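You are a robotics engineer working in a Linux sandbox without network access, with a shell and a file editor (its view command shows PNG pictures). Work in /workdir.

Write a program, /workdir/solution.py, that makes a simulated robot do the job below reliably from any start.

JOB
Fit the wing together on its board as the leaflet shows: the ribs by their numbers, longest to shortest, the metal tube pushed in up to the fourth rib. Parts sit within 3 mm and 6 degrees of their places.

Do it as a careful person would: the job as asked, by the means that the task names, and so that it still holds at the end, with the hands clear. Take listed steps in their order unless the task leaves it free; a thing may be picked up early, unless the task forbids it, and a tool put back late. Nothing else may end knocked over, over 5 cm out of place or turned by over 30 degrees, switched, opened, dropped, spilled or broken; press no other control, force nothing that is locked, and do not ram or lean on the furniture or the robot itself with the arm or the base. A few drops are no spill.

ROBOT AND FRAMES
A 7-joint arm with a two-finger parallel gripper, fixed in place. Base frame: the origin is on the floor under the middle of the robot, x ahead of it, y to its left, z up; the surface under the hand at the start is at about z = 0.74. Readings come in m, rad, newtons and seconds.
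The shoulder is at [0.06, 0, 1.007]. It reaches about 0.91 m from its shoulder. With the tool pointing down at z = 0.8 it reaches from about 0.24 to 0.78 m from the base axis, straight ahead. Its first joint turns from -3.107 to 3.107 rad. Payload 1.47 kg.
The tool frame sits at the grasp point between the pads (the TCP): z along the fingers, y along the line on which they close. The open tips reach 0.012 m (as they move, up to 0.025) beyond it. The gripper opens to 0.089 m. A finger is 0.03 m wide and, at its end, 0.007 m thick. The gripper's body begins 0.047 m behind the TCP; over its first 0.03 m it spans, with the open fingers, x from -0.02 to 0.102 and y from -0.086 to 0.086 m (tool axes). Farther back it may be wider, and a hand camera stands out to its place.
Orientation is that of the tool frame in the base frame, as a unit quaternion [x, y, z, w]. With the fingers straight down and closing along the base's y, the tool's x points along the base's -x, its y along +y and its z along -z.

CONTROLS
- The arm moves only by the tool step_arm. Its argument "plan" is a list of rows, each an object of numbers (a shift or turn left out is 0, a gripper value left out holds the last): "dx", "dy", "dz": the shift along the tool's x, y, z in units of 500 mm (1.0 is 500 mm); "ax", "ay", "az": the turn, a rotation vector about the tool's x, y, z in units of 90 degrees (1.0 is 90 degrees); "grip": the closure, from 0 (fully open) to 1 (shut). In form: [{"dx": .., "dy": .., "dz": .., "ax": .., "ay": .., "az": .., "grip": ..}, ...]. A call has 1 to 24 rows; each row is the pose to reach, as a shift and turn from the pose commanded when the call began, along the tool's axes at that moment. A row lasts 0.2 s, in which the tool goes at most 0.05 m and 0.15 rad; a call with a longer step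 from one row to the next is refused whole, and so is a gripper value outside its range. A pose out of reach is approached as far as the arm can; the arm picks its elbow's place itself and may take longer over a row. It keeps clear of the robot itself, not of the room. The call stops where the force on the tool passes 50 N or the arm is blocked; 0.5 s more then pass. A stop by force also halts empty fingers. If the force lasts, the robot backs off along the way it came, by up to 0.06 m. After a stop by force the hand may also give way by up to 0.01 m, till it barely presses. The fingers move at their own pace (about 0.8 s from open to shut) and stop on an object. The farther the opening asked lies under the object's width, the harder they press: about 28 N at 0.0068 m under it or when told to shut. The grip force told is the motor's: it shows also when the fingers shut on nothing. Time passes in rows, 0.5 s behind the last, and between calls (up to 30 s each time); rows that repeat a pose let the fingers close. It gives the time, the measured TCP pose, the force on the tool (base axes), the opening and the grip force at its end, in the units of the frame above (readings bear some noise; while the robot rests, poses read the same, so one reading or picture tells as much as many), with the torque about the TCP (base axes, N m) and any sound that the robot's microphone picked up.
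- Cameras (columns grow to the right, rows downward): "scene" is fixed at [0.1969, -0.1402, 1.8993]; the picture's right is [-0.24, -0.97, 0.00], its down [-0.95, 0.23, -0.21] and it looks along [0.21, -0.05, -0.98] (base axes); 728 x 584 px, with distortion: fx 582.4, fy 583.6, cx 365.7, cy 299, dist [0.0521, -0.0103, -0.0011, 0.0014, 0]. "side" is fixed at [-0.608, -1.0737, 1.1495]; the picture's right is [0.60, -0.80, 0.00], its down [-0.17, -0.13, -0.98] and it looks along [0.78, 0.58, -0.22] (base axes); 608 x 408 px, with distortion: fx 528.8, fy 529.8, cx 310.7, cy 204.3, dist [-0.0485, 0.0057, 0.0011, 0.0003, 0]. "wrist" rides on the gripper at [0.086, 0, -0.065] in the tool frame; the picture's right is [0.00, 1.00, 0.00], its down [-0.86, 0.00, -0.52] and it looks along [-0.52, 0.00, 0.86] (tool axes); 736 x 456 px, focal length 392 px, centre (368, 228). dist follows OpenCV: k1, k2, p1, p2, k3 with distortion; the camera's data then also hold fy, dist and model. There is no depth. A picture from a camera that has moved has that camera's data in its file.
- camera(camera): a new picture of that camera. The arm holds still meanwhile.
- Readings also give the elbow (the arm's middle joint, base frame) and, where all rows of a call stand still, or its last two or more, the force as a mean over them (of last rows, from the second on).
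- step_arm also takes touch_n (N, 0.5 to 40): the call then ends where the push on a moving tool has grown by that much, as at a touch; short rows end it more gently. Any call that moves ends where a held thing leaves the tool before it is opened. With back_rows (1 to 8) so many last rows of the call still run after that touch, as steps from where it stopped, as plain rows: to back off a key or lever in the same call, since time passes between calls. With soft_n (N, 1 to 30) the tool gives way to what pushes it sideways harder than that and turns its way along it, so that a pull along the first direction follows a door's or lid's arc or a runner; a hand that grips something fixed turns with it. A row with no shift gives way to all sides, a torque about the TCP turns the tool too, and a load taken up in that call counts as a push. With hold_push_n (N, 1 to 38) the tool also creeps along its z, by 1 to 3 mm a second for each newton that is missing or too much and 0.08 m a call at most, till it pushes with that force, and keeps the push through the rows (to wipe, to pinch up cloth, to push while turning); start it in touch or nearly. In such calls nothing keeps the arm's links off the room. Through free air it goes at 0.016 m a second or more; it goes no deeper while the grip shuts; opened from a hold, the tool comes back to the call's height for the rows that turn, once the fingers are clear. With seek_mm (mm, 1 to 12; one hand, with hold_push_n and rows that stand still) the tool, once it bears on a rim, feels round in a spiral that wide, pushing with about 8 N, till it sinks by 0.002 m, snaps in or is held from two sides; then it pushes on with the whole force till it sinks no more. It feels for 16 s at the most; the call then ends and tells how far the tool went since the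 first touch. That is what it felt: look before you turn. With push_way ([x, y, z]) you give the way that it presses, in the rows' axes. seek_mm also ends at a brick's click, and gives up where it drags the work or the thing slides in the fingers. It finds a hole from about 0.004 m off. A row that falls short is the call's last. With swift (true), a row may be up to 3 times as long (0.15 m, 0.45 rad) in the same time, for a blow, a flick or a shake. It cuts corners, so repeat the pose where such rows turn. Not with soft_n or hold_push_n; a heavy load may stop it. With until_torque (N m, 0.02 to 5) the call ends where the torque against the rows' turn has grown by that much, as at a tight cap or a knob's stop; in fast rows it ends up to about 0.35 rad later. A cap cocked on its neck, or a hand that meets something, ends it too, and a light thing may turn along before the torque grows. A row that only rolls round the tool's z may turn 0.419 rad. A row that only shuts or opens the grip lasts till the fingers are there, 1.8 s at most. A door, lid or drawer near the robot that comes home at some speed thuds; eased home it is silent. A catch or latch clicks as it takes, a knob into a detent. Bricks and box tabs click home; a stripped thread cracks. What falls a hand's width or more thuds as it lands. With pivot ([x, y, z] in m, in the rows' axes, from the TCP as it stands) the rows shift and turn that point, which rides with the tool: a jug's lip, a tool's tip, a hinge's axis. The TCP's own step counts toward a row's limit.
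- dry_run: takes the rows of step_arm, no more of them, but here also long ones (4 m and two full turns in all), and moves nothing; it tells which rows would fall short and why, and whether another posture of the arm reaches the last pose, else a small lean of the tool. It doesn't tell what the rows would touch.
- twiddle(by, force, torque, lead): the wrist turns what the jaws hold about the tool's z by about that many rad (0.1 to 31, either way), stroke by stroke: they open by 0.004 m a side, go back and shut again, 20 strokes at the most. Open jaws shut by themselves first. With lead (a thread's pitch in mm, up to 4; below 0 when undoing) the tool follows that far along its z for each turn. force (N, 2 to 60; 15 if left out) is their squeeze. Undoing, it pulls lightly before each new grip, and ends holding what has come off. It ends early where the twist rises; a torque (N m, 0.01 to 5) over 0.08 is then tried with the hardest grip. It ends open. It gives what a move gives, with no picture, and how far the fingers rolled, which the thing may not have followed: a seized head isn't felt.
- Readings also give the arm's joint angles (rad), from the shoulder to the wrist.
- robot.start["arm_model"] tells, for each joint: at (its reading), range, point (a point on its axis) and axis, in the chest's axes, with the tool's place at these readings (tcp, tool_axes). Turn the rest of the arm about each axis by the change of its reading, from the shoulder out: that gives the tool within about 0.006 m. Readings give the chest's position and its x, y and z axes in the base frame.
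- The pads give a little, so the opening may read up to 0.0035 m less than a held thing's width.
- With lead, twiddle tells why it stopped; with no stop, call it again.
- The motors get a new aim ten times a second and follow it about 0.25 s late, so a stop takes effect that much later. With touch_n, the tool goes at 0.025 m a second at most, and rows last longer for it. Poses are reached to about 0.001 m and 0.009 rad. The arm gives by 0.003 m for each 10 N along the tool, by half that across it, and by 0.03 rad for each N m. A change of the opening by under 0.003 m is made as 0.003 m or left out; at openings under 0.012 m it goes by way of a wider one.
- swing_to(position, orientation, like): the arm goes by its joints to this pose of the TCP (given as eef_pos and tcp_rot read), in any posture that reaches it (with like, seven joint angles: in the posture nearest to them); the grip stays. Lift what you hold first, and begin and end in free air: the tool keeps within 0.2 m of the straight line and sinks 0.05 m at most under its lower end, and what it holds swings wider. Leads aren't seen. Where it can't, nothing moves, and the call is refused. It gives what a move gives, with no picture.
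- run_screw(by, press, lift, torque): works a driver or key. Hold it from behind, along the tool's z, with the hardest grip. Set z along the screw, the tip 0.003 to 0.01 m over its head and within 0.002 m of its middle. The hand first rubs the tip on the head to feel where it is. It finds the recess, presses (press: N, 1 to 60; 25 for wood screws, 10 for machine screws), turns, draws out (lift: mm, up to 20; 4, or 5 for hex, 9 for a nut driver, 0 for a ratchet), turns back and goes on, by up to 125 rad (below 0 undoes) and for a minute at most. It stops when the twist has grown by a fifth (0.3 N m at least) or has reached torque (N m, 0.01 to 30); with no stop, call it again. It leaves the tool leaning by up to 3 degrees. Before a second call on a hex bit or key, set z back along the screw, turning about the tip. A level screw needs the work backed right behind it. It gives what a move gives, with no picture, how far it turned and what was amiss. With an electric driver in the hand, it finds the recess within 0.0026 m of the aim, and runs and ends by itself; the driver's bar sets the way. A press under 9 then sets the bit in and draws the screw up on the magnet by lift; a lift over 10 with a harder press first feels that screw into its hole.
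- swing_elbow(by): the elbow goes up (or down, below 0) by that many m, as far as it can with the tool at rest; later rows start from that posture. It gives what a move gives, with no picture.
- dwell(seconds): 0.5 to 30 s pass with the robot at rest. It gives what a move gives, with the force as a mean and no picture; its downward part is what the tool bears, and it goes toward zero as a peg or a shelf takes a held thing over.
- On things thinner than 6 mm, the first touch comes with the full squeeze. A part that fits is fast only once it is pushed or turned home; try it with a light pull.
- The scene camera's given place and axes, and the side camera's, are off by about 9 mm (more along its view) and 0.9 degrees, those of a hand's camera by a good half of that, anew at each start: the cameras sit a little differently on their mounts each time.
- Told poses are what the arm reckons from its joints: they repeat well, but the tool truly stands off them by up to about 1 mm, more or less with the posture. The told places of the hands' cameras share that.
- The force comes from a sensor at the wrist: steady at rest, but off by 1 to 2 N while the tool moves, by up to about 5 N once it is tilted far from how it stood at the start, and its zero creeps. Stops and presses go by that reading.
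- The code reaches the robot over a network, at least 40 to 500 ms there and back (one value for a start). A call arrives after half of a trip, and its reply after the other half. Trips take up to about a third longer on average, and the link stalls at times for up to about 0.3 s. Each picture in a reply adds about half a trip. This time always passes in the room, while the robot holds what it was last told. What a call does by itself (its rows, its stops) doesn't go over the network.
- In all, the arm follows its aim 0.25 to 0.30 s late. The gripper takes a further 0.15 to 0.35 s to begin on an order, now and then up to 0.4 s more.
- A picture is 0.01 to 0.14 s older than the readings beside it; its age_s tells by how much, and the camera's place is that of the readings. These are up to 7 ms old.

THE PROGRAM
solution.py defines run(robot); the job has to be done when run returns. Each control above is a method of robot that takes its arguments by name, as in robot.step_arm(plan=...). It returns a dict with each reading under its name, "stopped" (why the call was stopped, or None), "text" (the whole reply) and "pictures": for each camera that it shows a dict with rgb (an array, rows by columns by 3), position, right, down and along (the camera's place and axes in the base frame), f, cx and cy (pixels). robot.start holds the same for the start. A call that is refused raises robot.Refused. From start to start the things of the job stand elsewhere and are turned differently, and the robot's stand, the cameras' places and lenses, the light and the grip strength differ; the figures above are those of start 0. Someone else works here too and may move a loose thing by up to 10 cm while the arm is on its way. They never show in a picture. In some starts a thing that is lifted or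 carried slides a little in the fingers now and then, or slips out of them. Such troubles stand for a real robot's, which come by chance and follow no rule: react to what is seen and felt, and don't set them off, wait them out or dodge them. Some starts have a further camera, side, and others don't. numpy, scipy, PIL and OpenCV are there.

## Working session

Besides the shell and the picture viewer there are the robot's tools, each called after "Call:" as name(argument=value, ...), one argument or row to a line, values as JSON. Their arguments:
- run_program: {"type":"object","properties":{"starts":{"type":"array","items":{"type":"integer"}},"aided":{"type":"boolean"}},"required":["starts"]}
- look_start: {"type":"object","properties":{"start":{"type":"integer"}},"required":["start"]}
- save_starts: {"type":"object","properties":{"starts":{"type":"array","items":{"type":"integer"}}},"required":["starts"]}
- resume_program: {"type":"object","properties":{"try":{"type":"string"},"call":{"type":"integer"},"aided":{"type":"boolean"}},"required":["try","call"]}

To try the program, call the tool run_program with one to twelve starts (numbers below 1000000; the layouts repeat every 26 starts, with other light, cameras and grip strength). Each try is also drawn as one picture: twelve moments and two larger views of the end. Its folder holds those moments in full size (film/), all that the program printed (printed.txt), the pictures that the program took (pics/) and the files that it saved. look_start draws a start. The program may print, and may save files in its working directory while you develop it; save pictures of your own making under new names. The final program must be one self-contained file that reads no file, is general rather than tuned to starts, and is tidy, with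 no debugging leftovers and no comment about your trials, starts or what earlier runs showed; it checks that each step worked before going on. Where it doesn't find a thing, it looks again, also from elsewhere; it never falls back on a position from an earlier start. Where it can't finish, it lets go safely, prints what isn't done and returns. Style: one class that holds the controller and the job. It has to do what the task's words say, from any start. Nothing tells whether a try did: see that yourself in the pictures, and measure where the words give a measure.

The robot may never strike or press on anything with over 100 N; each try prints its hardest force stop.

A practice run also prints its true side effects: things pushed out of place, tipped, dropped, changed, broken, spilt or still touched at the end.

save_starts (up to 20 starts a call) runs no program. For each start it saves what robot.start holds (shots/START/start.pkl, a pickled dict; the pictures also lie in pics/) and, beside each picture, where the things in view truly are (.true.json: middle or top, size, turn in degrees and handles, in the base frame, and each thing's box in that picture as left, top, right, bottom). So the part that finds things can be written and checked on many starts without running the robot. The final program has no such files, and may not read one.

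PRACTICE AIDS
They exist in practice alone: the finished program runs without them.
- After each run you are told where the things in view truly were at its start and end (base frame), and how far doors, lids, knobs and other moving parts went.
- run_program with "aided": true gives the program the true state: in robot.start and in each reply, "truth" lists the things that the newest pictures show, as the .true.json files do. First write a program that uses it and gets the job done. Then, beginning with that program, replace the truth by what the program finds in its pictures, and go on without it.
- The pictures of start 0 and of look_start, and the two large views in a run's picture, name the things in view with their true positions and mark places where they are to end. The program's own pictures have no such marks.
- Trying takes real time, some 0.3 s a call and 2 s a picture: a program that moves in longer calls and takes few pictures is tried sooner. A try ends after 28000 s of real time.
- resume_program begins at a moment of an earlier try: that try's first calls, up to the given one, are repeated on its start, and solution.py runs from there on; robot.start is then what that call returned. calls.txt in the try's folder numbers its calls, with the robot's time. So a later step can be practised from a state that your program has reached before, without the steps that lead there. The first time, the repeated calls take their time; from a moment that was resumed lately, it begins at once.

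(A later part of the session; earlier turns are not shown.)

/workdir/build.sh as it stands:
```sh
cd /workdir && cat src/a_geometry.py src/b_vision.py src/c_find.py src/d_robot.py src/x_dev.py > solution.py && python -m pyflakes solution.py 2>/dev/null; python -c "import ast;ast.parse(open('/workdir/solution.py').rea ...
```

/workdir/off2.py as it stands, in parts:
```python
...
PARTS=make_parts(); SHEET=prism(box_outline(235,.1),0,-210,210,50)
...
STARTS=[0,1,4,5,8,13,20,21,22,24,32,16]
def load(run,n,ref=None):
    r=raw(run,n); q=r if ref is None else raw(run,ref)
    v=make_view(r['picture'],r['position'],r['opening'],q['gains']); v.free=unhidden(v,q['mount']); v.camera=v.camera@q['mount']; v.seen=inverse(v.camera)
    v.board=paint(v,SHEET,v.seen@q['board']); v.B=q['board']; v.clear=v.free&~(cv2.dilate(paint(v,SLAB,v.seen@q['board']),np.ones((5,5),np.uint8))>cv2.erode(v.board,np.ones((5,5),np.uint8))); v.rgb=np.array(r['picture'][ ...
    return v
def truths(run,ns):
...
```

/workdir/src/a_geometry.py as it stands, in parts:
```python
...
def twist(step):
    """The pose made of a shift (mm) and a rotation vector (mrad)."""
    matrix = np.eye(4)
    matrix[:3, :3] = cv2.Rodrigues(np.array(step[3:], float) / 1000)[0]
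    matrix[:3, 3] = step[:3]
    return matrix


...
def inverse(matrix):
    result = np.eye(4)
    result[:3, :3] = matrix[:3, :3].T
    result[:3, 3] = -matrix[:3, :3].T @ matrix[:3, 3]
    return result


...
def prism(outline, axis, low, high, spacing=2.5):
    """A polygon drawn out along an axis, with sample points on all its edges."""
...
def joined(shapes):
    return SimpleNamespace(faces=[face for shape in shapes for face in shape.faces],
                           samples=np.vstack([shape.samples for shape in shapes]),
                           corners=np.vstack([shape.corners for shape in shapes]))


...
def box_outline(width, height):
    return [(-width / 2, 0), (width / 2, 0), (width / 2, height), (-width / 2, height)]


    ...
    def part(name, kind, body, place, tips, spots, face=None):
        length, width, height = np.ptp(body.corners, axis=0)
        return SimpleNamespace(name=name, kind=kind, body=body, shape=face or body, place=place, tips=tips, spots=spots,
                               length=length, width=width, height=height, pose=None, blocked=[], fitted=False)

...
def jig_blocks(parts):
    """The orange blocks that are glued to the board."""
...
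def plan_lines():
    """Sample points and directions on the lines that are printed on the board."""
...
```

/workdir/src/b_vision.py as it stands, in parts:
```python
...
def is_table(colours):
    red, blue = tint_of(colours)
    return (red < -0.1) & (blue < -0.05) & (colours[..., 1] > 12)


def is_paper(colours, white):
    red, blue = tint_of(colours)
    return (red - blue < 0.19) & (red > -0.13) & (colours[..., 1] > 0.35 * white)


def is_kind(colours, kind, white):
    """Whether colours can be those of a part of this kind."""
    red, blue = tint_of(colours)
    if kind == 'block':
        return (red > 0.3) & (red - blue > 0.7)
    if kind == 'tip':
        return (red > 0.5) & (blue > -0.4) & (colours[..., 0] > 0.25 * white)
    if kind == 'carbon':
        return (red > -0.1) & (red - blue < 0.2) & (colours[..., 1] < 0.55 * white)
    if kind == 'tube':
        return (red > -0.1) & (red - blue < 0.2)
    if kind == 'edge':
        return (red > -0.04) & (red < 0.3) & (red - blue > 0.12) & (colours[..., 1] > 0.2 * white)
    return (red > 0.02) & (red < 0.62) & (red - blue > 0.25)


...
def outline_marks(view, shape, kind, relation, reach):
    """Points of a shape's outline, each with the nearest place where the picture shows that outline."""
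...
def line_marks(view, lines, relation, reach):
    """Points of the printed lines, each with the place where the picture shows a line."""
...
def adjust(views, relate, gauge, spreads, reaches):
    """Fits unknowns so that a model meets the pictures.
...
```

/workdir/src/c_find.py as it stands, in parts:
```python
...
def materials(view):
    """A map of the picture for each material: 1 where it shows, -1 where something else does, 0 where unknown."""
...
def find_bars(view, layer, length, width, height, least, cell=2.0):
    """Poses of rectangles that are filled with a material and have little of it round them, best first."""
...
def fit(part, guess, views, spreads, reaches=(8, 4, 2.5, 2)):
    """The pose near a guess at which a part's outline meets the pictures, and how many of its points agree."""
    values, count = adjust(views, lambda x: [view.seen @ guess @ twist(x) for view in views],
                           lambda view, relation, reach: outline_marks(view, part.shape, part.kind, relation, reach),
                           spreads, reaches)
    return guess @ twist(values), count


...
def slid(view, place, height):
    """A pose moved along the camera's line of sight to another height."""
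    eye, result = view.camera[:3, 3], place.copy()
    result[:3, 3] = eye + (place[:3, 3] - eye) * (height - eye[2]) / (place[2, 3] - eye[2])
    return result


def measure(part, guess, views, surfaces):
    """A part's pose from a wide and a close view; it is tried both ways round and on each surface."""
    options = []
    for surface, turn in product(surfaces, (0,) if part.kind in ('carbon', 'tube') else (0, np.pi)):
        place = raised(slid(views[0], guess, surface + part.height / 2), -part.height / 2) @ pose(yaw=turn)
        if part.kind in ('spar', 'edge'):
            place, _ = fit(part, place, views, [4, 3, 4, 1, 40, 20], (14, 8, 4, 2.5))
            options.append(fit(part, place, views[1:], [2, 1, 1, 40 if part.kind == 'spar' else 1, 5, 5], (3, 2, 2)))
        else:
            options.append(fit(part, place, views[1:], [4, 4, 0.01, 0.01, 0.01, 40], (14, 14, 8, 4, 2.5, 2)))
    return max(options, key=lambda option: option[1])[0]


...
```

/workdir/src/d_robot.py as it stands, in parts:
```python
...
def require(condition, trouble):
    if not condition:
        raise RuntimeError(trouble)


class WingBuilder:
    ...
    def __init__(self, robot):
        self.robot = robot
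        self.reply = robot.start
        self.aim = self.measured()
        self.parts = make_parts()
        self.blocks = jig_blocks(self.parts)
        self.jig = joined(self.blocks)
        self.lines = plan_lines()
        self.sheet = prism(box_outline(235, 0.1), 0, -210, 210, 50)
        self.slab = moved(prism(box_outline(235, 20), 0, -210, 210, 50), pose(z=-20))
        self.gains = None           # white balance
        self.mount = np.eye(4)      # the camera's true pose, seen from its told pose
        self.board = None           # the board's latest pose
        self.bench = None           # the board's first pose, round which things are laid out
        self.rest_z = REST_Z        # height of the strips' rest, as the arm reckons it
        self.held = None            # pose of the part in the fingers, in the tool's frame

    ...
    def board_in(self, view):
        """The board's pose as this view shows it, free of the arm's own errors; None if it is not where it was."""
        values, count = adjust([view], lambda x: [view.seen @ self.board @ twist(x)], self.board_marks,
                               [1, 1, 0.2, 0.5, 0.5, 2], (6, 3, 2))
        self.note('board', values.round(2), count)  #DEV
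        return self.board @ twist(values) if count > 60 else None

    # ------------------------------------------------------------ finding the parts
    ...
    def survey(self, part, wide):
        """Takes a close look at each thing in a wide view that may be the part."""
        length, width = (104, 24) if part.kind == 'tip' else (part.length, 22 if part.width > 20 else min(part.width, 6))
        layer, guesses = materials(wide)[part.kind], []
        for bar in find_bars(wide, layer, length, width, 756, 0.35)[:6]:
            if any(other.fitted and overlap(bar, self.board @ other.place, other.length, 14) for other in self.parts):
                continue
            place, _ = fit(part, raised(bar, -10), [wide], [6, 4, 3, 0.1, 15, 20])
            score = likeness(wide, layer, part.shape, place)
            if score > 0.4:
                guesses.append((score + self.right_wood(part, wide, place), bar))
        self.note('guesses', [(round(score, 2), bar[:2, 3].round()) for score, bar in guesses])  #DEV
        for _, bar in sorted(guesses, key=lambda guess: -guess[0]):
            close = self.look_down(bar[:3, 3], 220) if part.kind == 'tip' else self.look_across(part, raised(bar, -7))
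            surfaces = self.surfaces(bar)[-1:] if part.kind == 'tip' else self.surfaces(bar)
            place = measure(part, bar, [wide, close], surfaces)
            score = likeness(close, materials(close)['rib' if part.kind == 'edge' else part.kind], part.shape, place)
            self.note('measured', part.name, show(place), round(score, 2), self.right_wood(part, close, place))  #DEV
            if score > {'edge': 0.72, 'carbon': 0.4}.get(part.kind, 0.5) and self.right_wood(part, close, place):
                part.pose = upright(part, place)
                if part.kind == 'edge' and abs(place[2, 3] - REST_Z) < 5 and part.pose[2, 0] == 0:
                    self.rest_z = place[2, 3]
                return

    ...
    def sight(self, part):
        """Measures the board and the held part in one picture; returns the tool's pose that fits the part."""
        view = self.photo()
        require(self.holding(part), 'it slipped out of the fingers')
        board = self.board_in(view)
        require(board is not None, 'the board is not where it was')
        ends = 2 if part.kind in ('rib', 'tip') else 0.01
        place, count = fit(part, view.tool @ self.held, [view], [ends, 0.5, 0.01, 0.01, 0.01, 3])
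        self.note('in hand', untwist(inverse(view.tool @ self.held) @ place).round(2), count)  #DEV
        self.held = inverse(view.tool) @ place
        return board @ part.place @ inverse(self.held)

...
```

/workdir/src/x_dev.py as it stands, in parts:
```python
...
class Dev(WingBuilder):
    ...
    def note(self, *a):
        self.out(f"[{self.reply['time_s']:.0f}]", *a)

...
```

Call:
run_program(
  starts=[11,0],
)

```text
start 11: the program ran to its end; ended at 678 s after 471 calls; force stops 0; side effects: none; picture: runs/011_start11/film.png
truly, at the start (base frame, m): main spar middle [0.421, -0.297, 0.759], turned -1.0 degrees; rear spar middle [0.421, -0.329, 0.758], turned -1.0 degrees; leading edge middle [0.419, -0.392, 0.759], turned -1.0 degrees; trailing edge middle [0.418, -0.432, 0.756], turned -1.0 degrees; carbon spar middle [0.419, -0.36, 0.756], turned -1.0 degrees; joiner tube middle [0.418, -0.473, 0.756], turned -1.0 degrees; plywood rib middle [0.487, 0.345, 0.757], turned -97.0 degrees; plywood rib middle [0.477, 0.267, 0.757], turned -97.0 degrees; plywood rib middle [0.494, 0.396, 0.756], turned -97.0 degrees; plywood rib middle [0.471, 0.216, 0.756], turned -97.0 degrees; plywood rib middle [0.484, 0.319, 0.756], turned -97.0 degrees; plywood rib middle [0.491, 0.371, 0.755], turned -97.0 degrees; plywood rib middle [0.474, 0.242, 0.755], turned -97.0 degrees; plywood rib middle [0.481, 0.293, 0.754], turned -97.0 degrees; wing tip block middle [0.343, 0.327, 0.748], turned -8.0 degrees; building board middle [0.425, -0.05, 0.753], turned -90.0 degrees
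truly, at the end (base frame, m): main spar middle [0.465, -0.047, 0.767], turned -90.0 degrees; rear spar middle [0.397, -0.047, 0.766], turned -87.0 degrees; leading edge middle [0.508, -0.045, 0.767], turned -92.0 degrees; trailing edge middle [0.354, -0.045, 0.764], turned -84.0 degrees; carbon spar middle [0.485, -0.045, 0.777], turned -90.0 degrees; joiner tube middle [0.418, -0.473, 0.756], turned -1.0 degrees; plywood rib middle [0.43, 0.109, 0.773], turned -90.0 degrees; plywood rib middle [0.431, 0.064, 0.773], turned -90.0 degrees; plywood rib middle [0.432, 0.021, 0.772], turned -90.0 degrees; plywood rib middle [0.434, -0.023, 0.772], turned -90.0 degrees; plywood rib middle [0.435, -0.068, 0.772], turned -90.0 degrees; plywood rib middle [0.437, -0.112, 0.771], turned -90.0 degrees; plywood rib middle [0.438, -0.156, 0.771], turned -90.0 degrees; plywood rib middle [0.439, -0.2, 0.77], turned -90.0 degrees; wing tip block middle [0.343, 0.327, 0.748], turned -8.0 degrees; rib rack middle [0.482, 0.306, 0.745], turned -97.0 degrees
carbon spar: it is no longer where it was seen
carbon spar: the board is not where it was
carbon spar: it is nowhere to be seen
carbon spar: it is nowhere to be seen
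Stopped: dev limit.
Not done: carbon spar, tip block, tube

start 0: the program ran to its end; ended at 726 s after 508 calls; force stops 0; side effects: none; picture: runs/011_start0/film.png
truly, at the start (base frame, m): main spar middle [0.425, -0.402, 0.759], turned 3.0 degrees; rear spar middle [0.482, -0.715, 0.746], turned -17.0 degrees; leading edge middle [0.43, -0.496, 0.759], turned 3.0 degrees; trailing edge middle [0.432, -0.536, 0.756], turned 3.0 degrees; carbon spar middle [0.428, -0.464, 0.756], turned 3.0 degrees; joiner tube middle [0.435, -0.577, 0.756], turned 3.0 degrees; plywood rib middle [0.458, 0.239, 0.757], turned -96.0 degrees; plywood rib middle [0.45, 0.161, 0.757], turned -96.0 degrees; plywood rib middle [0.463, 0.291, 0.756], turned -96.0 degrees; plywood rib middle [0.445, 0.11, 0.756], turned -96.0 degrees; plywood rib middle [0.455, 0.213, 0.756], turned -96.0 degrees; plywood rib middle [0.461, 0.265, 0.755], turned -96.0 degrees; plywood rib middle [0.447, 0.135, 0.755], turned -96.0 degrees; plywood rib middle [0.453, 0.187, 0.754], turned -96.0 degrees; wing tip block middle [0.309, 0.217, 0.748], turned 139.0 degrees; building board middle [0.425, -0.15, 0.753], turned -90.0 degrees
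truly, at the end (base frame, m): main spar middle [0.465, -0.146, 0.767], turned -90.0 degrees; rear spar middle [0.397, -0.147, 0.766], turned -87.0 degrees; leading edge middle [0.508, -0.146, 0.767], turned -92.0 degrees; trailing edge middle [0.354, -0.146, 0.764], turned -85.0 degrees; carbon spar middle [0.485, -0.145, 0.777], turned -90.0 degrees; joiner tube middle [0.435, -0.577, 0.756], turned 3.0 degrees; plywood rib middle [0.429, 0.009, 0.773], turned -90.0 degrees; plywood rib middle [0.431, -0.035, 0.773], turned -90.0 degrees; plywood rib middle [0.432, -0.08, 0.772], turned -90.0 degrees; plywood rib middle [0.433, -0.123, 0.772], turned -90.0 degrees; plywood rib middle [0.435, -0.167, 0.772], turned -90.0 degrees; plywood rib middle [0.436, -0.212, 0.771], turned -90.0 degrees; plywood rib middle [0.437, -0.256, 0.771], turned -90.0 degrees; plywood rib middle [0.439, -0.299, 0.77], turned -90.0 degrees; wing tip block middle [0.309, 0.217, 0.748], turned 139.0 degrees; rib rack middle [0.454, 0.201, 0.745], turned -96.0 degrees
carbon spar: the board is not where it was
carbon spar: it is nowhere to be seen
carbon spar: it is nowhere to be seen
carbon spar: it is nowhere to be seen
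Stopped: dev limit.
Not done: carbon spar, tip block, tube
```

```bash
cd /workdir; grep -v "^   " runs/011_start11/log.txt | cut -c1-150 | awk 'NR<45 || NR>108'
```

```text
[47] calibrated [  2.25  -4.64 -12.32   5.76  -5.43   6.67  -2.04   7.76  -0.11  -0.5 ] 6150
[47] ===== main spar
[56] guesses [(np.float64(0.77), array([ 426., -329.])), (np.float64(1.72), array([ 426., -297.]))]
[63] measured main spar [ 420.2 -297.6  751.9] ypr[-0.7  0.  -0.8] 0.8 True
[63] grip 0.0 [ 0.   0.  28.6] ypr[  0.   0. 180.] [ 420.2 -297.5  780.5] ypr[ -0.7   0.  180. ]
[69] hover [-0.   0.1  0.  -0.   0.  -0.3] 145 0.52
[81] board [ 0.11 -0.07 -0.15 -0.15  0.62  0.22] 413
[81] in hand [-0.    0.07  0.    0.   -0.    0.26] 70
[85] lowered [-0.2  0.1 -0.1  1.6  1.2  0.9]
[95] board [-0.01 -0.08  0.27 -0.02  0.   -0.16] 882
[95] inspected main spar [-0.3  0.1 -0.   0.  -0.6 -0.4] 217 0.4 0.58
[95] ===== rear spar
[101] guesses [(np.float64(1.79), array([ 424., -329.]))]
[107] measured rear spar [ 419.6 -329.6  752.1] ypr[-0.8 -0.1 -1. ] 0.82 True
[107] grip 0.0 [ 0.   0.  28.1] ypr[  0.   0. 180.] [ 419.5 -329.5  780.1] ypr[ -0.8   0.  180. ]
[114] hover [ 0.  -0.1  0.  -0.   0.   0.6] 178 0.71
[124] board [-0.05  0.13 -0.1   0.12  0.3   0.22] 322
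[124] in hand [ 0.    0.07  0.   -0.   -0.    0.19] 66
[128] lowered [-0.3  0.  -5.3 -0.1 -1.7 -2.5]
[132] lowered [-0.3 -0.2 -0.3 -0.1 -1.7  0.3]
[142] board [-0.1  -0.03 -0.05 -0.01  0.21 -0.16] 921
[142] inspected rear spar [ 0.4  0.4 -0.   0.   0.   0.8] 227 0.6 0.83
[142] ===== leading edge
[150] guesses [(1.93, array([ 424., -393.])), (1.52, array([ 419., -432.]))]
[156] measured leading edge [ 418.8 -392.   751.7] ypr[-0.8 -0.1  0. ] 0.85 True
[156] grip 0.0 [ 0.   0.  25.3] ypr[  0.   0. 180.] [ 418.8 -392.   777. ] ypr[ -0.8   0.  180. ]
[163] hover [ 0.  -0.5 -0.  -0.   0.   1. ] 157 0.77
[174] board [ 0.04  0.1   0.08 -0.11  0.35 -0.26] 187
[174] in hand [-0.    0.06  0.    0.   -0.    0.58] 53
[179] lowered [-0.2 -0.   0.3  1.6  2.5 -2.7]
[188] board [ 0.05  0.05  0.06 -0.06  0.14  0.43] 340
[188] inspected leading edge [ 0.1 -0.  -0.2  0.   2.5  0.1] 139 0.6 0.86
[188] ===== trailing edge
[195] guesses [(2.0, array([ 419., -432.]))]
[201] measured trailing edge [ 418.3 -432.2  752. ] ypr[-0.8 -0.1  0. ] 0.86 True
[201] grip 0.09 [ 0.   0.  23.8] ypr[  0.   0. 180.] [ 418.3 -432.2  775.8] ypr[ -0.8   0.  180. ]
[208] hover [ 0.  -0.2 -0.   0.   0.   0.2] 159 0.79
[219] board [ 0.09  0.01 -0.07  0.06  0.15  0.12] 125
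[219] in hand [-0.    0.1  -0.   -0.    0.    0.86] 40
[223] lowered [-0.1  0.  -1.5 -2.6 -3.6  0.4]
[232] board [ 0.09 -0.07  0.07 -0.2   0.12 -0.33] 438
[232] inspected trailing edge [-0.4  0.  -0.4 -0.  -0.6 -0.1] 132 0.7 0.78
[232] ===== rib 1
[251] in rack rib 3 [493.9 396.5 744. ] ypr[-7.3  0.  -0. ]
[470] hover [ 0.2 -0.1  0.2 -0.   0.   0.3] 36 0.21
[481] board [ 0.22 -0.17  0.11  0.04 -0.09  0.72] 71
[481] in hand [ 0.06  0.12  0.   -0.    0.    0.82] 49
[485] lowered [-0.   0.5 -0.  -5.9  2.  -0.6]
[494] board [-0.3  -0.11  0.08 -0.   -0.07 -0.19] 113
[494] inspected rib 8 [-0.5 -0.2 -0.7 -0.  -2.6  0.1] 93 1.0 0.61
[494] ===== carbon spar
[500] guesses [(1.58, array([ 420., -359.]))]
[507] measured carbon spar [ 414.5 -350.5  740. ] ypr[179.3  -0.    0. ] 0.52 True
[507] grip 0.0 [ 0.   0.  26.7] ypr[  0.   0. 180.] [ 414.5 -350.5  766.7] ypr[ -0.7   0.  180. ]
[514] hover [ -0.   -0.9   0.    0.   -0.  -13.3] 2 -0.01
[514] TROUBLE carbon spar it is no longer where it was seen
[517] ===== carbon spar
[522] guesses [(1.58, array([ 419., -359.]))]
[528] measured carbon spar [ 419.3 -360.5  752. ] ypr[179.3   0.   -0. ] 0.49 True
[528] grip 0.0 [ 0.   0.  26.7] ypr[  0.   0. 180.] [ 419.3 -360.5  778.7] ypr[ -0.7   0.  180. ]
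[535] hover [ 0.   0.1 -0.  -0.  -0.  -0.5] 184 0.84
[546] board [-0.62 -0.3   0.09 -0.07  0.08 -0.16] 29
[546] TROUBLE carbon spar the board is not where it was
[552] ===== carbon spar
[558] guesses []
[561] swing refused it found no way there; nothing moved
[564] guesses [(1.7, array([487., -52.]))]
[570] measured carbon spar [488.4 -61.6 760. ] ypr[91.1  0.   0. ] 0.03 True
[576] guesses []
[586] guesses []
[593] guesses []
[600] guesses []
[610] guesses []
[610] TROUBLE carbon spar it is nowhere to be seen
[613] ===== carbon spar
[623] guesses []
[627] swing refused it found no way there; nothing moved
[629] guesses [(1.69, array([487., -52.]))]
[635] measured carbon spar [488.1 -61.5 760. ] ypr[91.1  0.   0. ] -0.01 True
[641] guesses []
[652] guesses []
[660] guesses []
[666] guesses []
[676] guesses []
[676] TROUBLE carbon spar it is nowhere to be seen
```

```bash
cd /workdir && for s in 11 0; do grep -v "^   " runs/011_start$s/log.txt | grep -E "hover|lowered|inspected|in hand" | cut -c1-110 | sed 's/  */ /g' | awk '/hover/{printf "\n"} {sub(/^\[[0-9]+\] /,""); printf "%s | ", $0}' | tail -n +$([ $s = 11 ] && echo 6 || echo 1); done; grep -E "guesses|measured|grip" runs/011_start0/log.txt | head -9 | cut -c1-150
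```

```text
hover [ 0.3 0.1 0.3 -0. 0. 1. ] 92 0.41 | in hand [ 0.05 0.1 -0. 0. 0. -0.42] 56 | lowered [ 0.7 -0.3 -0.4 0. -0.1 4.3] | inspected rib 1 [-0. -0.1 0.6 -0. 4.3 -1.1] 137 0.9 0.62 | 
hover [ 0.3 0.1 0.4 0. 0. -0.6] 85 0.39 | in hand [ 0.13 0.09 -0. 0. -0. -0.39] 55 | lowered [ 0.1 -0.2 -0.1 -2.1 -0. 1.6] | inspected rib 2 [-0.3 -0.1 0.4 -0. 0.8 -0.7] 111 0.6 0.57 | 
hover [ 0.4 -0.1 0.6 0. 0. 0.9] 73 0.37 | in hand [ 0.05 0.08 -0. 0. 0. -0.5 ] 53 | lowered [ 0.6 0.3 -0.7 1.7 0.3 2.8] | inspected rib 3 [-0.5 -0.2 0.3 -0. 3.6 -1.3] 115 0.8 0.56 | 
hover [ 0.4 0.1 0.4 -0. 0. 0.8] 71 0.34 | in hand [ 0.17 0.11 0. -0. -0. 1.35] 53 | lowered [ 0.3 0.3 -0.5 -0.4 0.2 -0. ] | inspected rib 4 [-0.4 -0.2 0.4 -0. -2. -0.4] 118 0.7 0.58 | 
hover [ 0.3 0.1 0.5 -0. 0. 0.2] 58 0.3 | in hand [ 0.14 0.12 0. -0. -0. 1.2 ] 51 | lowered [ 0.3 0.9 0. 2. -1.9 0.9] | inspected rib 5 [-0.4 -0.3 -0.9 -0. -0.9 0.6] 104 1.1 0.61 | 
hover [ 0.3 -0.1 0.4 -0. 0. 0.4] 47 0.27 | in hand [ 0.06 0.1 -0. -0. -0. 1.43] 48 | lowered [ 0.3 0.2 -0.6 -3.9 -1.9 0.6] | inspected rib 6 [-0.6 -0.2 -0.4 -0. 2.2 -0.3] 100 0.8 0.63 | 
hover [ 0.4 -0. 0.4 -0. 0. -0.4] 42 0.24 | in hand [ 0.12 0.1 0. -0. 0. 1.17] 44 | lowered [ 0.3 0.2 -0.5 -4. -1.8 3.8] | inspected rib 7 [-0.5 -0.2 -0.6 -0. 0.1 0. ] 89 0.9 0.62 | 
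hover [ 0.2 -0.1 0.2 -0. 0. 0.3] 36 0.21 | in hand [ 0.06 0.12 0. -0. 0. 0.82] 49 | lowered [-0. 0.5 -0. -5.9 2. -0.6] | inspected rib 8 [-0.5 -0.2 -0.7 -0. -2.6 0.1] 93 1.0 0.61 | 
hover [ -0. -0.9 0. 0. -0. -13.3] 2 -0.01 | 
hover [ 0. 0.1 -0. -0. -0. -0.5] 184 0.84 | 
hover [ 0. -0.2 0. -0. 0. 0.1] 139 0.49 | in hand [ 0. 0.14 0. -0. -0. 0.26] 63 | lowered [-0.4 -0.1 -0.1 0.4 -0.2 2.8] | inspected main spar [-0.6 0.2 0. 0. -0.4 -0.5] 211 0.6 0.62 | 
hover [ 0. 0.4 -0. -0. -0. 0.9] 149 0.97 | in hand [ 0. 0.05 0. -0. 0. -0.77] 69 | lowered [-0.5 -0.4 0.2 2.8 -2.4 3.6] | inspected rear spar [ 0.4 0.1 0.2 0. -0.1 -1.5] 214 0.5 0.81 | 
hover [ 0. -0.4 -0. -0. -0. 0.3] 157 0.75 | in hand [-0. 0.16 -0. -0. 0. 1.04] 44 | lowered [ 0.4 -0.4 -0.8 0.2 1.6 2.1] | inspected leading edge [ 0.2 -0.2 -0.1 0. -1.3 -0. ] 142 0.4 0.8 | 
hover [ 0. -0.3 -0. 0. -0. 0.3] 158 0.77 | in hand [-0. 0.11 -0. -0. 0. 0.57] 38 | lowered [ 0.3 -0.2 -1.6 0.1 1.3 1.4] | inspected trailing edge [ 0. 0. -0.3 0. -1.8 -0. ] 121 0.6 0.77 | 
hover [-0. 0.5 0.1 0. 0. -0.4] 123 0.41 | in hand [ 0.38 0.2 0. -0. -0. -0.71] 67 | lowered [ 0.5 -0.2 -0.3 1.9 -0.1 1.3] | inspected rib 1 [-0.1 -0.2 1. 0. -2.8 -1.3] 145 1.3 0.66 | 
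hover [-0.2 0.3 0.2 -0. 0. -0.3] 115 0.39 | in hand [ 0.36 0.22 0. -0. -0. -1.01] 63 | lowered [ 0.5 0.2 -0.3 3.9 2.1 0.7] | inspected rib 2 [ 0.2 -0.3 0.7 -0. -2.7 -1.7] 125 1.0 0.57 | 
hover [ 0.1 0.6 -0.1 -0. 0. 0. ] 97 0.36 | in hand [ 0.28 0.21 0. -0. -0. -1.13] 63 | lowered [ 0.3 0.6 -0.1 3.6 2.2 -0.3] | inspected rib 3 [-0.1 -0.4 0. -0. -1.2 -1.2] 118 0.5 0.62 | 
hover [ 0.1 0.3 0.2 -0. 0. -0.3] 85 0.34 | in hand [ 0.25 0.26 0. -0. -0. 0.49] 63 | lowered [ 0.3 0.1 -0.4 -2.7 0.4 5.8] | inspected rib 4 [ -0. -0.4 0.6 -0. -11.9 0.2] 122 1.4 0.65 | 
hover [-0. 0.5 0.3 -0. 0. -1.2] 77 0.3 | in hand [ 0.02 0.3 -0. -0. -0. -0.17] 60 | lowered [ 0.1 -0. -0.4 -5.8 2.2 2.8] | inspected rib 5 [-0.3 -0.3 0.1 -0. -1. -0.5] 111 0.5 0.61 | 
hover [0. 0.7 0.3 0. 0. 0.4] 63 0.28 | in hand [ 0.21 0.29 0. -0. -0. -0.08] 54 | lowered [ 0.4 -0. -0.5 0.2 0.1 1.2] | inspected rib 6 [-0. -0.1 0.5 -0. -4.4 0.2] 98 0.7 0.65 | 
hover [0.6 0.4 0.2 0. 0. 0.3] 54 0.24 | in hand [-0.15 0.29 0. -0. -0. 0.05] 51 | lowered [ 0.4 0.1 -0.6 4.1 0.2 3.1] | inspected rib 7 [-0.6 -0.2 -0.3 -0. -0.7 0.3] 92 0.7 0.61 | 
hover [ 0.1 0.7 0.3 -0. -0. -0. ] 47 0.21 | in hand [ 0.19 0.27 -0. -0. -0. -0.01] 52 | lowered [ 0.2 -0.2 -0.6 0.1 0. 0.6] | inspected rib 8 [-0.3 -0.1 0.7 -0. -4.5 -0. ] 90 1.0 0.59 | 
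hover [ 0. -0.4 -0. -0. -0. 0.5] 194 0.81 | [54] guesses [(np.float64(0.9), array([ 482., -712.])), (np.float64(1.69), array([ 432., -399.]))]
[61] measured main spar [ 424.4 -400.8  751.7] ypr[3.3 0.  0.1] 0.73 True
[61] grip 0.0 [ 0.   0.  28.6] ypr[  0.   0. 180.] [ 424.5 -400.8  780.3] ypr[  3.3   0.  180. ]
[99] guesses [(np.float64(1.87), array([ 481., -712.]))]
[107] measured rear spar [ 480.9 -714.6  739.9] ypr[-17.3   0.    1. ] 0.93 True
[107] grip 3.02 [-111.4    0.    29.7] ypr[  0.  -20.1 180. ] [ 374.9 -680.4  769.7] ypr[-16.3 -20.  177. ]
[148] guesses [(1.49, array([ 435., -535.])), (1.89, array([ 435., -495.]))]
[155] measured leading edge [ 430.1 -495.4  751.7] ypr[3.3 0.  0. ] 0.87 True
[155] grip 0.0 [ 0.   0.  25.3] ypr[  0.   0. 180.] [ 430.1 -495.4  777. ] ypr[  3.3   0.  180. ]
```

View /workdir/runs/011_start0/film.png

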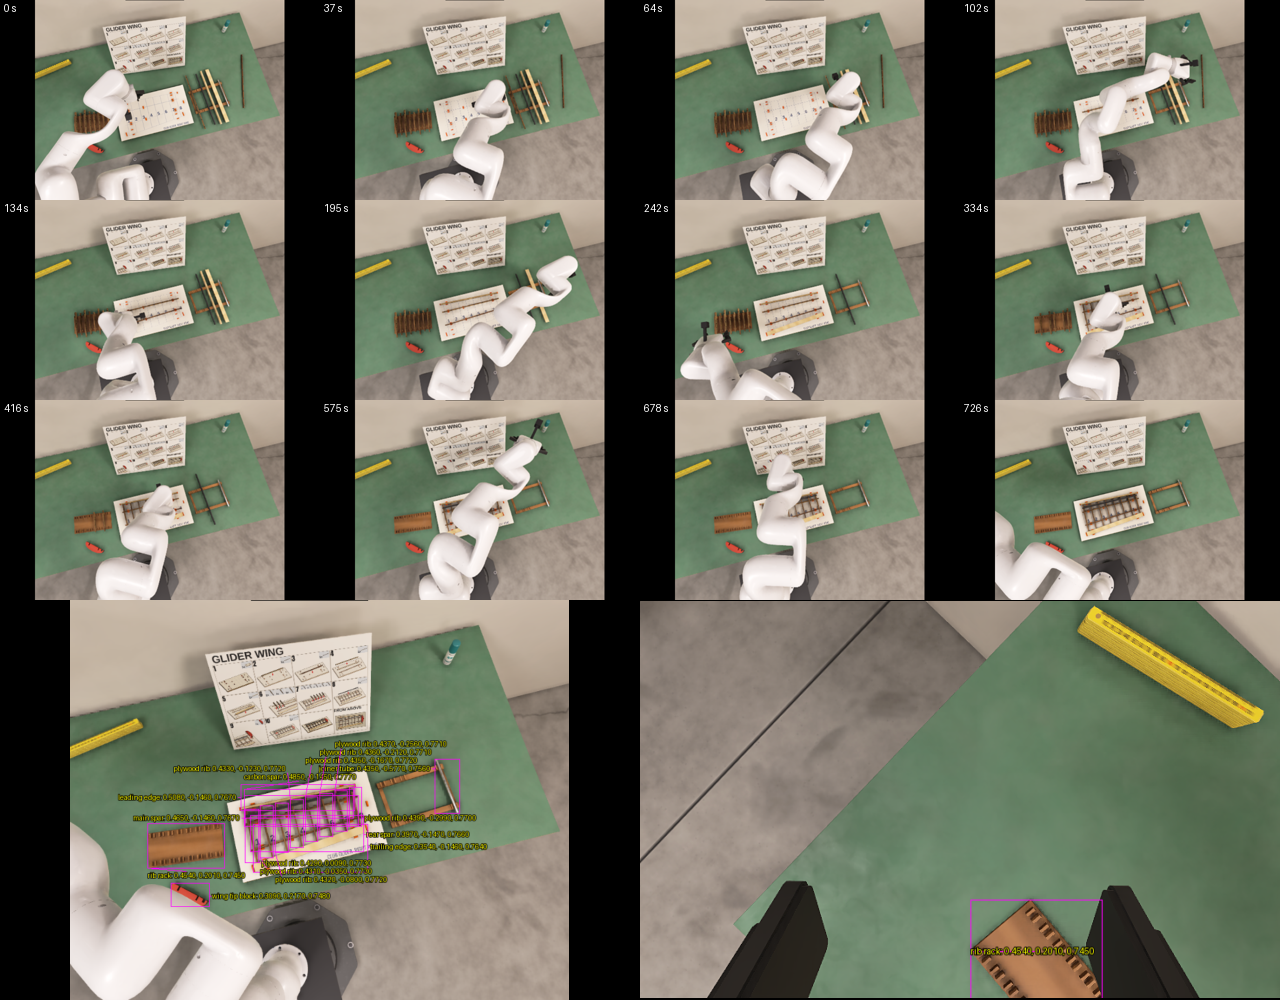

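```bash
cd /workdir && python - <<'E'
s=open('src/b_vision.py').read()
s=s.replace('''    if kind == 'block':
''','''    if kind == 'sheet':
        return is_paper(colours, white)
    if kind == 'block':
''')
s=s.replace('''    if kind == 'tip':
        ground = ~body & (colours[..., 0] - colours[..., 1] < 0.15 * view.white)
''','''    if kind == 'tip':
        ground = colours[..., 0] - colours[..., 1] < 0.15 * view.white
    elif kind == 'sheet':
        ground = is_table(colours) | is_kind(colours, 'rib', view.white)
''')
open('src/b_vision.py','w').write(s)
s=open('src/c_find.py').read()
s=s.replace('''            options.append(fit(part, place, views[1:], [4, 4, 0.01, 0.01, 0.01, 40], (14, 14, 8, 4, 2.5, 2)))
    return max(options, key=lambda option: option[1])[0]
''','''            place, _ = fit(part, place, views[1:], [4, 4, 0.01, 0.01, 0.01, 40], (14, 14, 8, 4, 2.5, 2))
            mismatch = np.linalg.norm((slid(views[0], guess, surface + part.height / 2) - place)[:2, 3])
            options.append((place, fit(part, place, views, [1, 1, 0.01, 0.01, 0.01, 5], (3, 2))[1] - 5 * mismatch))
    return max(options, key=lambda option: option[1])[0]
''')
open('src/c_find.py','w').write(s)
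E
cat >> off2.py <<'E'
LINES=plan_lines(); JIG=joined(jig_blocks(PARTS))
RIM=prism([(-210,-117.5),(210,-117.5),(210,117.5),(-210,117.5)],2,-0.01,0,5)
def picno(run,pat):
    out=[];n=0
    for l in open(f'/workdir/runs/{run}/log.txt'):
        if '#pic' in l: n=int(l.split()[1])
        if pat in l: out.append(n)
    return out
E
cat > t16.py <<'E'
from off2 import *
def bm(view,relation,reach,rim):
    marks=[line_marks(view,LINES,relation,reach),outline_marks(view,JIG,'block',relation,reach)]+([outline_marks(view,RIM,'sheet',relation,reach)] if rim else [])
    return [np.vstack(p) for p in zip(*marks)]
run='011_start11'
for n in picno(run,'] board')[::2]:
    v=load(run,n); o=[]
    for rim in (0,1):
        x,c=adjust([v],lambda x:[v.seen@v.B@twist(x)],lambda a,b,c:bm(a,b,c,rim),[1,1,.2,.5,.5,2],(6,3,2)); o.append(f'{x[[0,1,2,5]].round(2)} {c}')
    inner=cv2.erode(v.board,np.ones((9,9),np.uint8))>0
    print(n,*o,'green',is_table(cv2.blur(v.image,(3,3)))[inner&v.free].mean().round(3))
for i,n in ((12,15),(14,16)):
  p=PARTS[i]; out=[]
  for s in STARTS:
    run=f'010_start{s}'; T=truths(run,range(8,19))[p.name]; v=load(run,n); w=load(run,10)
    G=min(find_bars(w,materials(w)[p.kind],p.length,6,756,.35),key=lambda g:np.linalg.norm(g[:2,3]-T[:2,3]))
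    F=measure(p,G,[w,v],[752,740]); out.append(str((inverse(T)@F)[:3,3].round(0)))
  print(*out)
E
python t16.py
```

```text
11 [ 0.11 -0.07 -0.15  0.22] 413 [ 0.07 -0.12 -0.25  0.28] 471 green 0.0
16 [-0.05  0.13 -0.1   0.22] 322 [-0.08  0.16 -0.18  0.41] 386 green 0.0
21 [ 0.04  0.1   0.08 -0.26] 187 [-0.04 -0.21 -0.04 -1.53] 213 green 0.0
26 [ 0.09  0.01 -0.07  0.12] 125 [ 0.07  0.14 -0.11  0.72] 152 green 0.0
32 [-0.08 -0.03  0.06  0.4 ] 143 [ 0.12 -0.06 -0.23  0.88] 191 green 0.0
35 [-0.16 -0.07  0.28 -0.28] 152 [ 0.11  0.09 -0.12  1.1 ] 207 green 0.0
38 [ 0.   -0.14  0.14 -1.22] 154 [ 0.24  0.05 -0.22  0.46] 200 green 0.0
41 [-0.3  -0.32  0.28 -0.18] 161 [-0.12 -0.31 -0.09 -0.09] 189 green 0.0
44 [-0.08 -0.05  0.3   0.56] 179 [ 0.08 -0.02 -0.04 -0.28] 214 green 0.0
47 [ 0.1  -0.31  0.14  0.53] 185 [ 0.2  -0.25 -0.16 -0.57] 204 green 0.0
50 [ 0.12 -0.35  0.04  1.5 ] 120 [ 0.09 -0.3  -0.34  0.39] 149 green 0.0
53 [ 0.22 -0.17  0.11  0.72] 71 [-0.08 -0.08 -0.12 -0.67] 112 green 0.0
61 [-0.62 -0.3   0.09 -0.16] 29 [-0.29 -0.17 -0.22 -0.83] 79 green 0.0
[ 1. -0.  0.] [ 1. -1.  0.] [0. 0. 1.] [ 1. -1.  1.] [-0.  0.  0.] [0. 1. 0.] [-0. -0.  1.] [-0.  0.  0.] [2. 3. 0.] [0. 0. 0.] [ 1. -1.  0.] [1. 0. 0.]
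[-1. -1. -0.] [-1.  1. -0.] [ 0. -0. -0.] [ 1.  0. -0.] [ 1.  1. -0.] [-2.  1. -0.] [-0. -1. -0.] [ 0.  0. -0.] [-0.  3. -0.] [-0.  1.  0.] [-1. -1. -0.] [-1. -1. -0.]
```

```bash
cd /workdir && python - <<'E'
s=open('src/d_robot.py').read()
s=s.replace('''        self.sheet = prism(box_outline(235, 0.1), 0, -210, 210, 50)
''','''        self.sheet = prism([(-210, -117.5), (210, -117.5), (210, 117.5), (-210, 117.5)], 2, -0.01, 0, 5)
''')
s=s.replace('''        """The board's pose as this view shows it, free of the arm's own errors; None if it is not where it was."""''','''        """The board's pose as this view shows it, free of the arm's own errors."""''')
s=s.replace('''        self.note('board', values.round(2), count)  #DEV
        return self.board @ twist(values) if count > 60 else None
''','''        board = self.board @ twist(values)
        count += len(outline_marks(view, self.sheet, 'sheet', view.seen @ board, 2)[0])
        self.note('board', values.round(2), count)  #DEV
        require(count > 35, 'the board is not where it was')
        return board
''')
s=s.replace('''        board = self.board_in(view)
        require(board is not None, 'the board is not where it was')
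        ends''','''        board = self.board_in(view)
        ends''').replace('''        board = self.board_in(view)
        require(board is not None, 'the board is not where it was')
        home = board @ part.place
''','''        home = self.board_in(view) @ part.place
''')
s=s.replace("[(round(score, 2), bar","[(round(float(score), 2), bar")
open('src/d_robot.py','w').write(s)
E
sed -i 's/^LIMIT = .*/LIMIT = 3/' src/x_dev.py; sh build.sh
```

```text
(no output)
```

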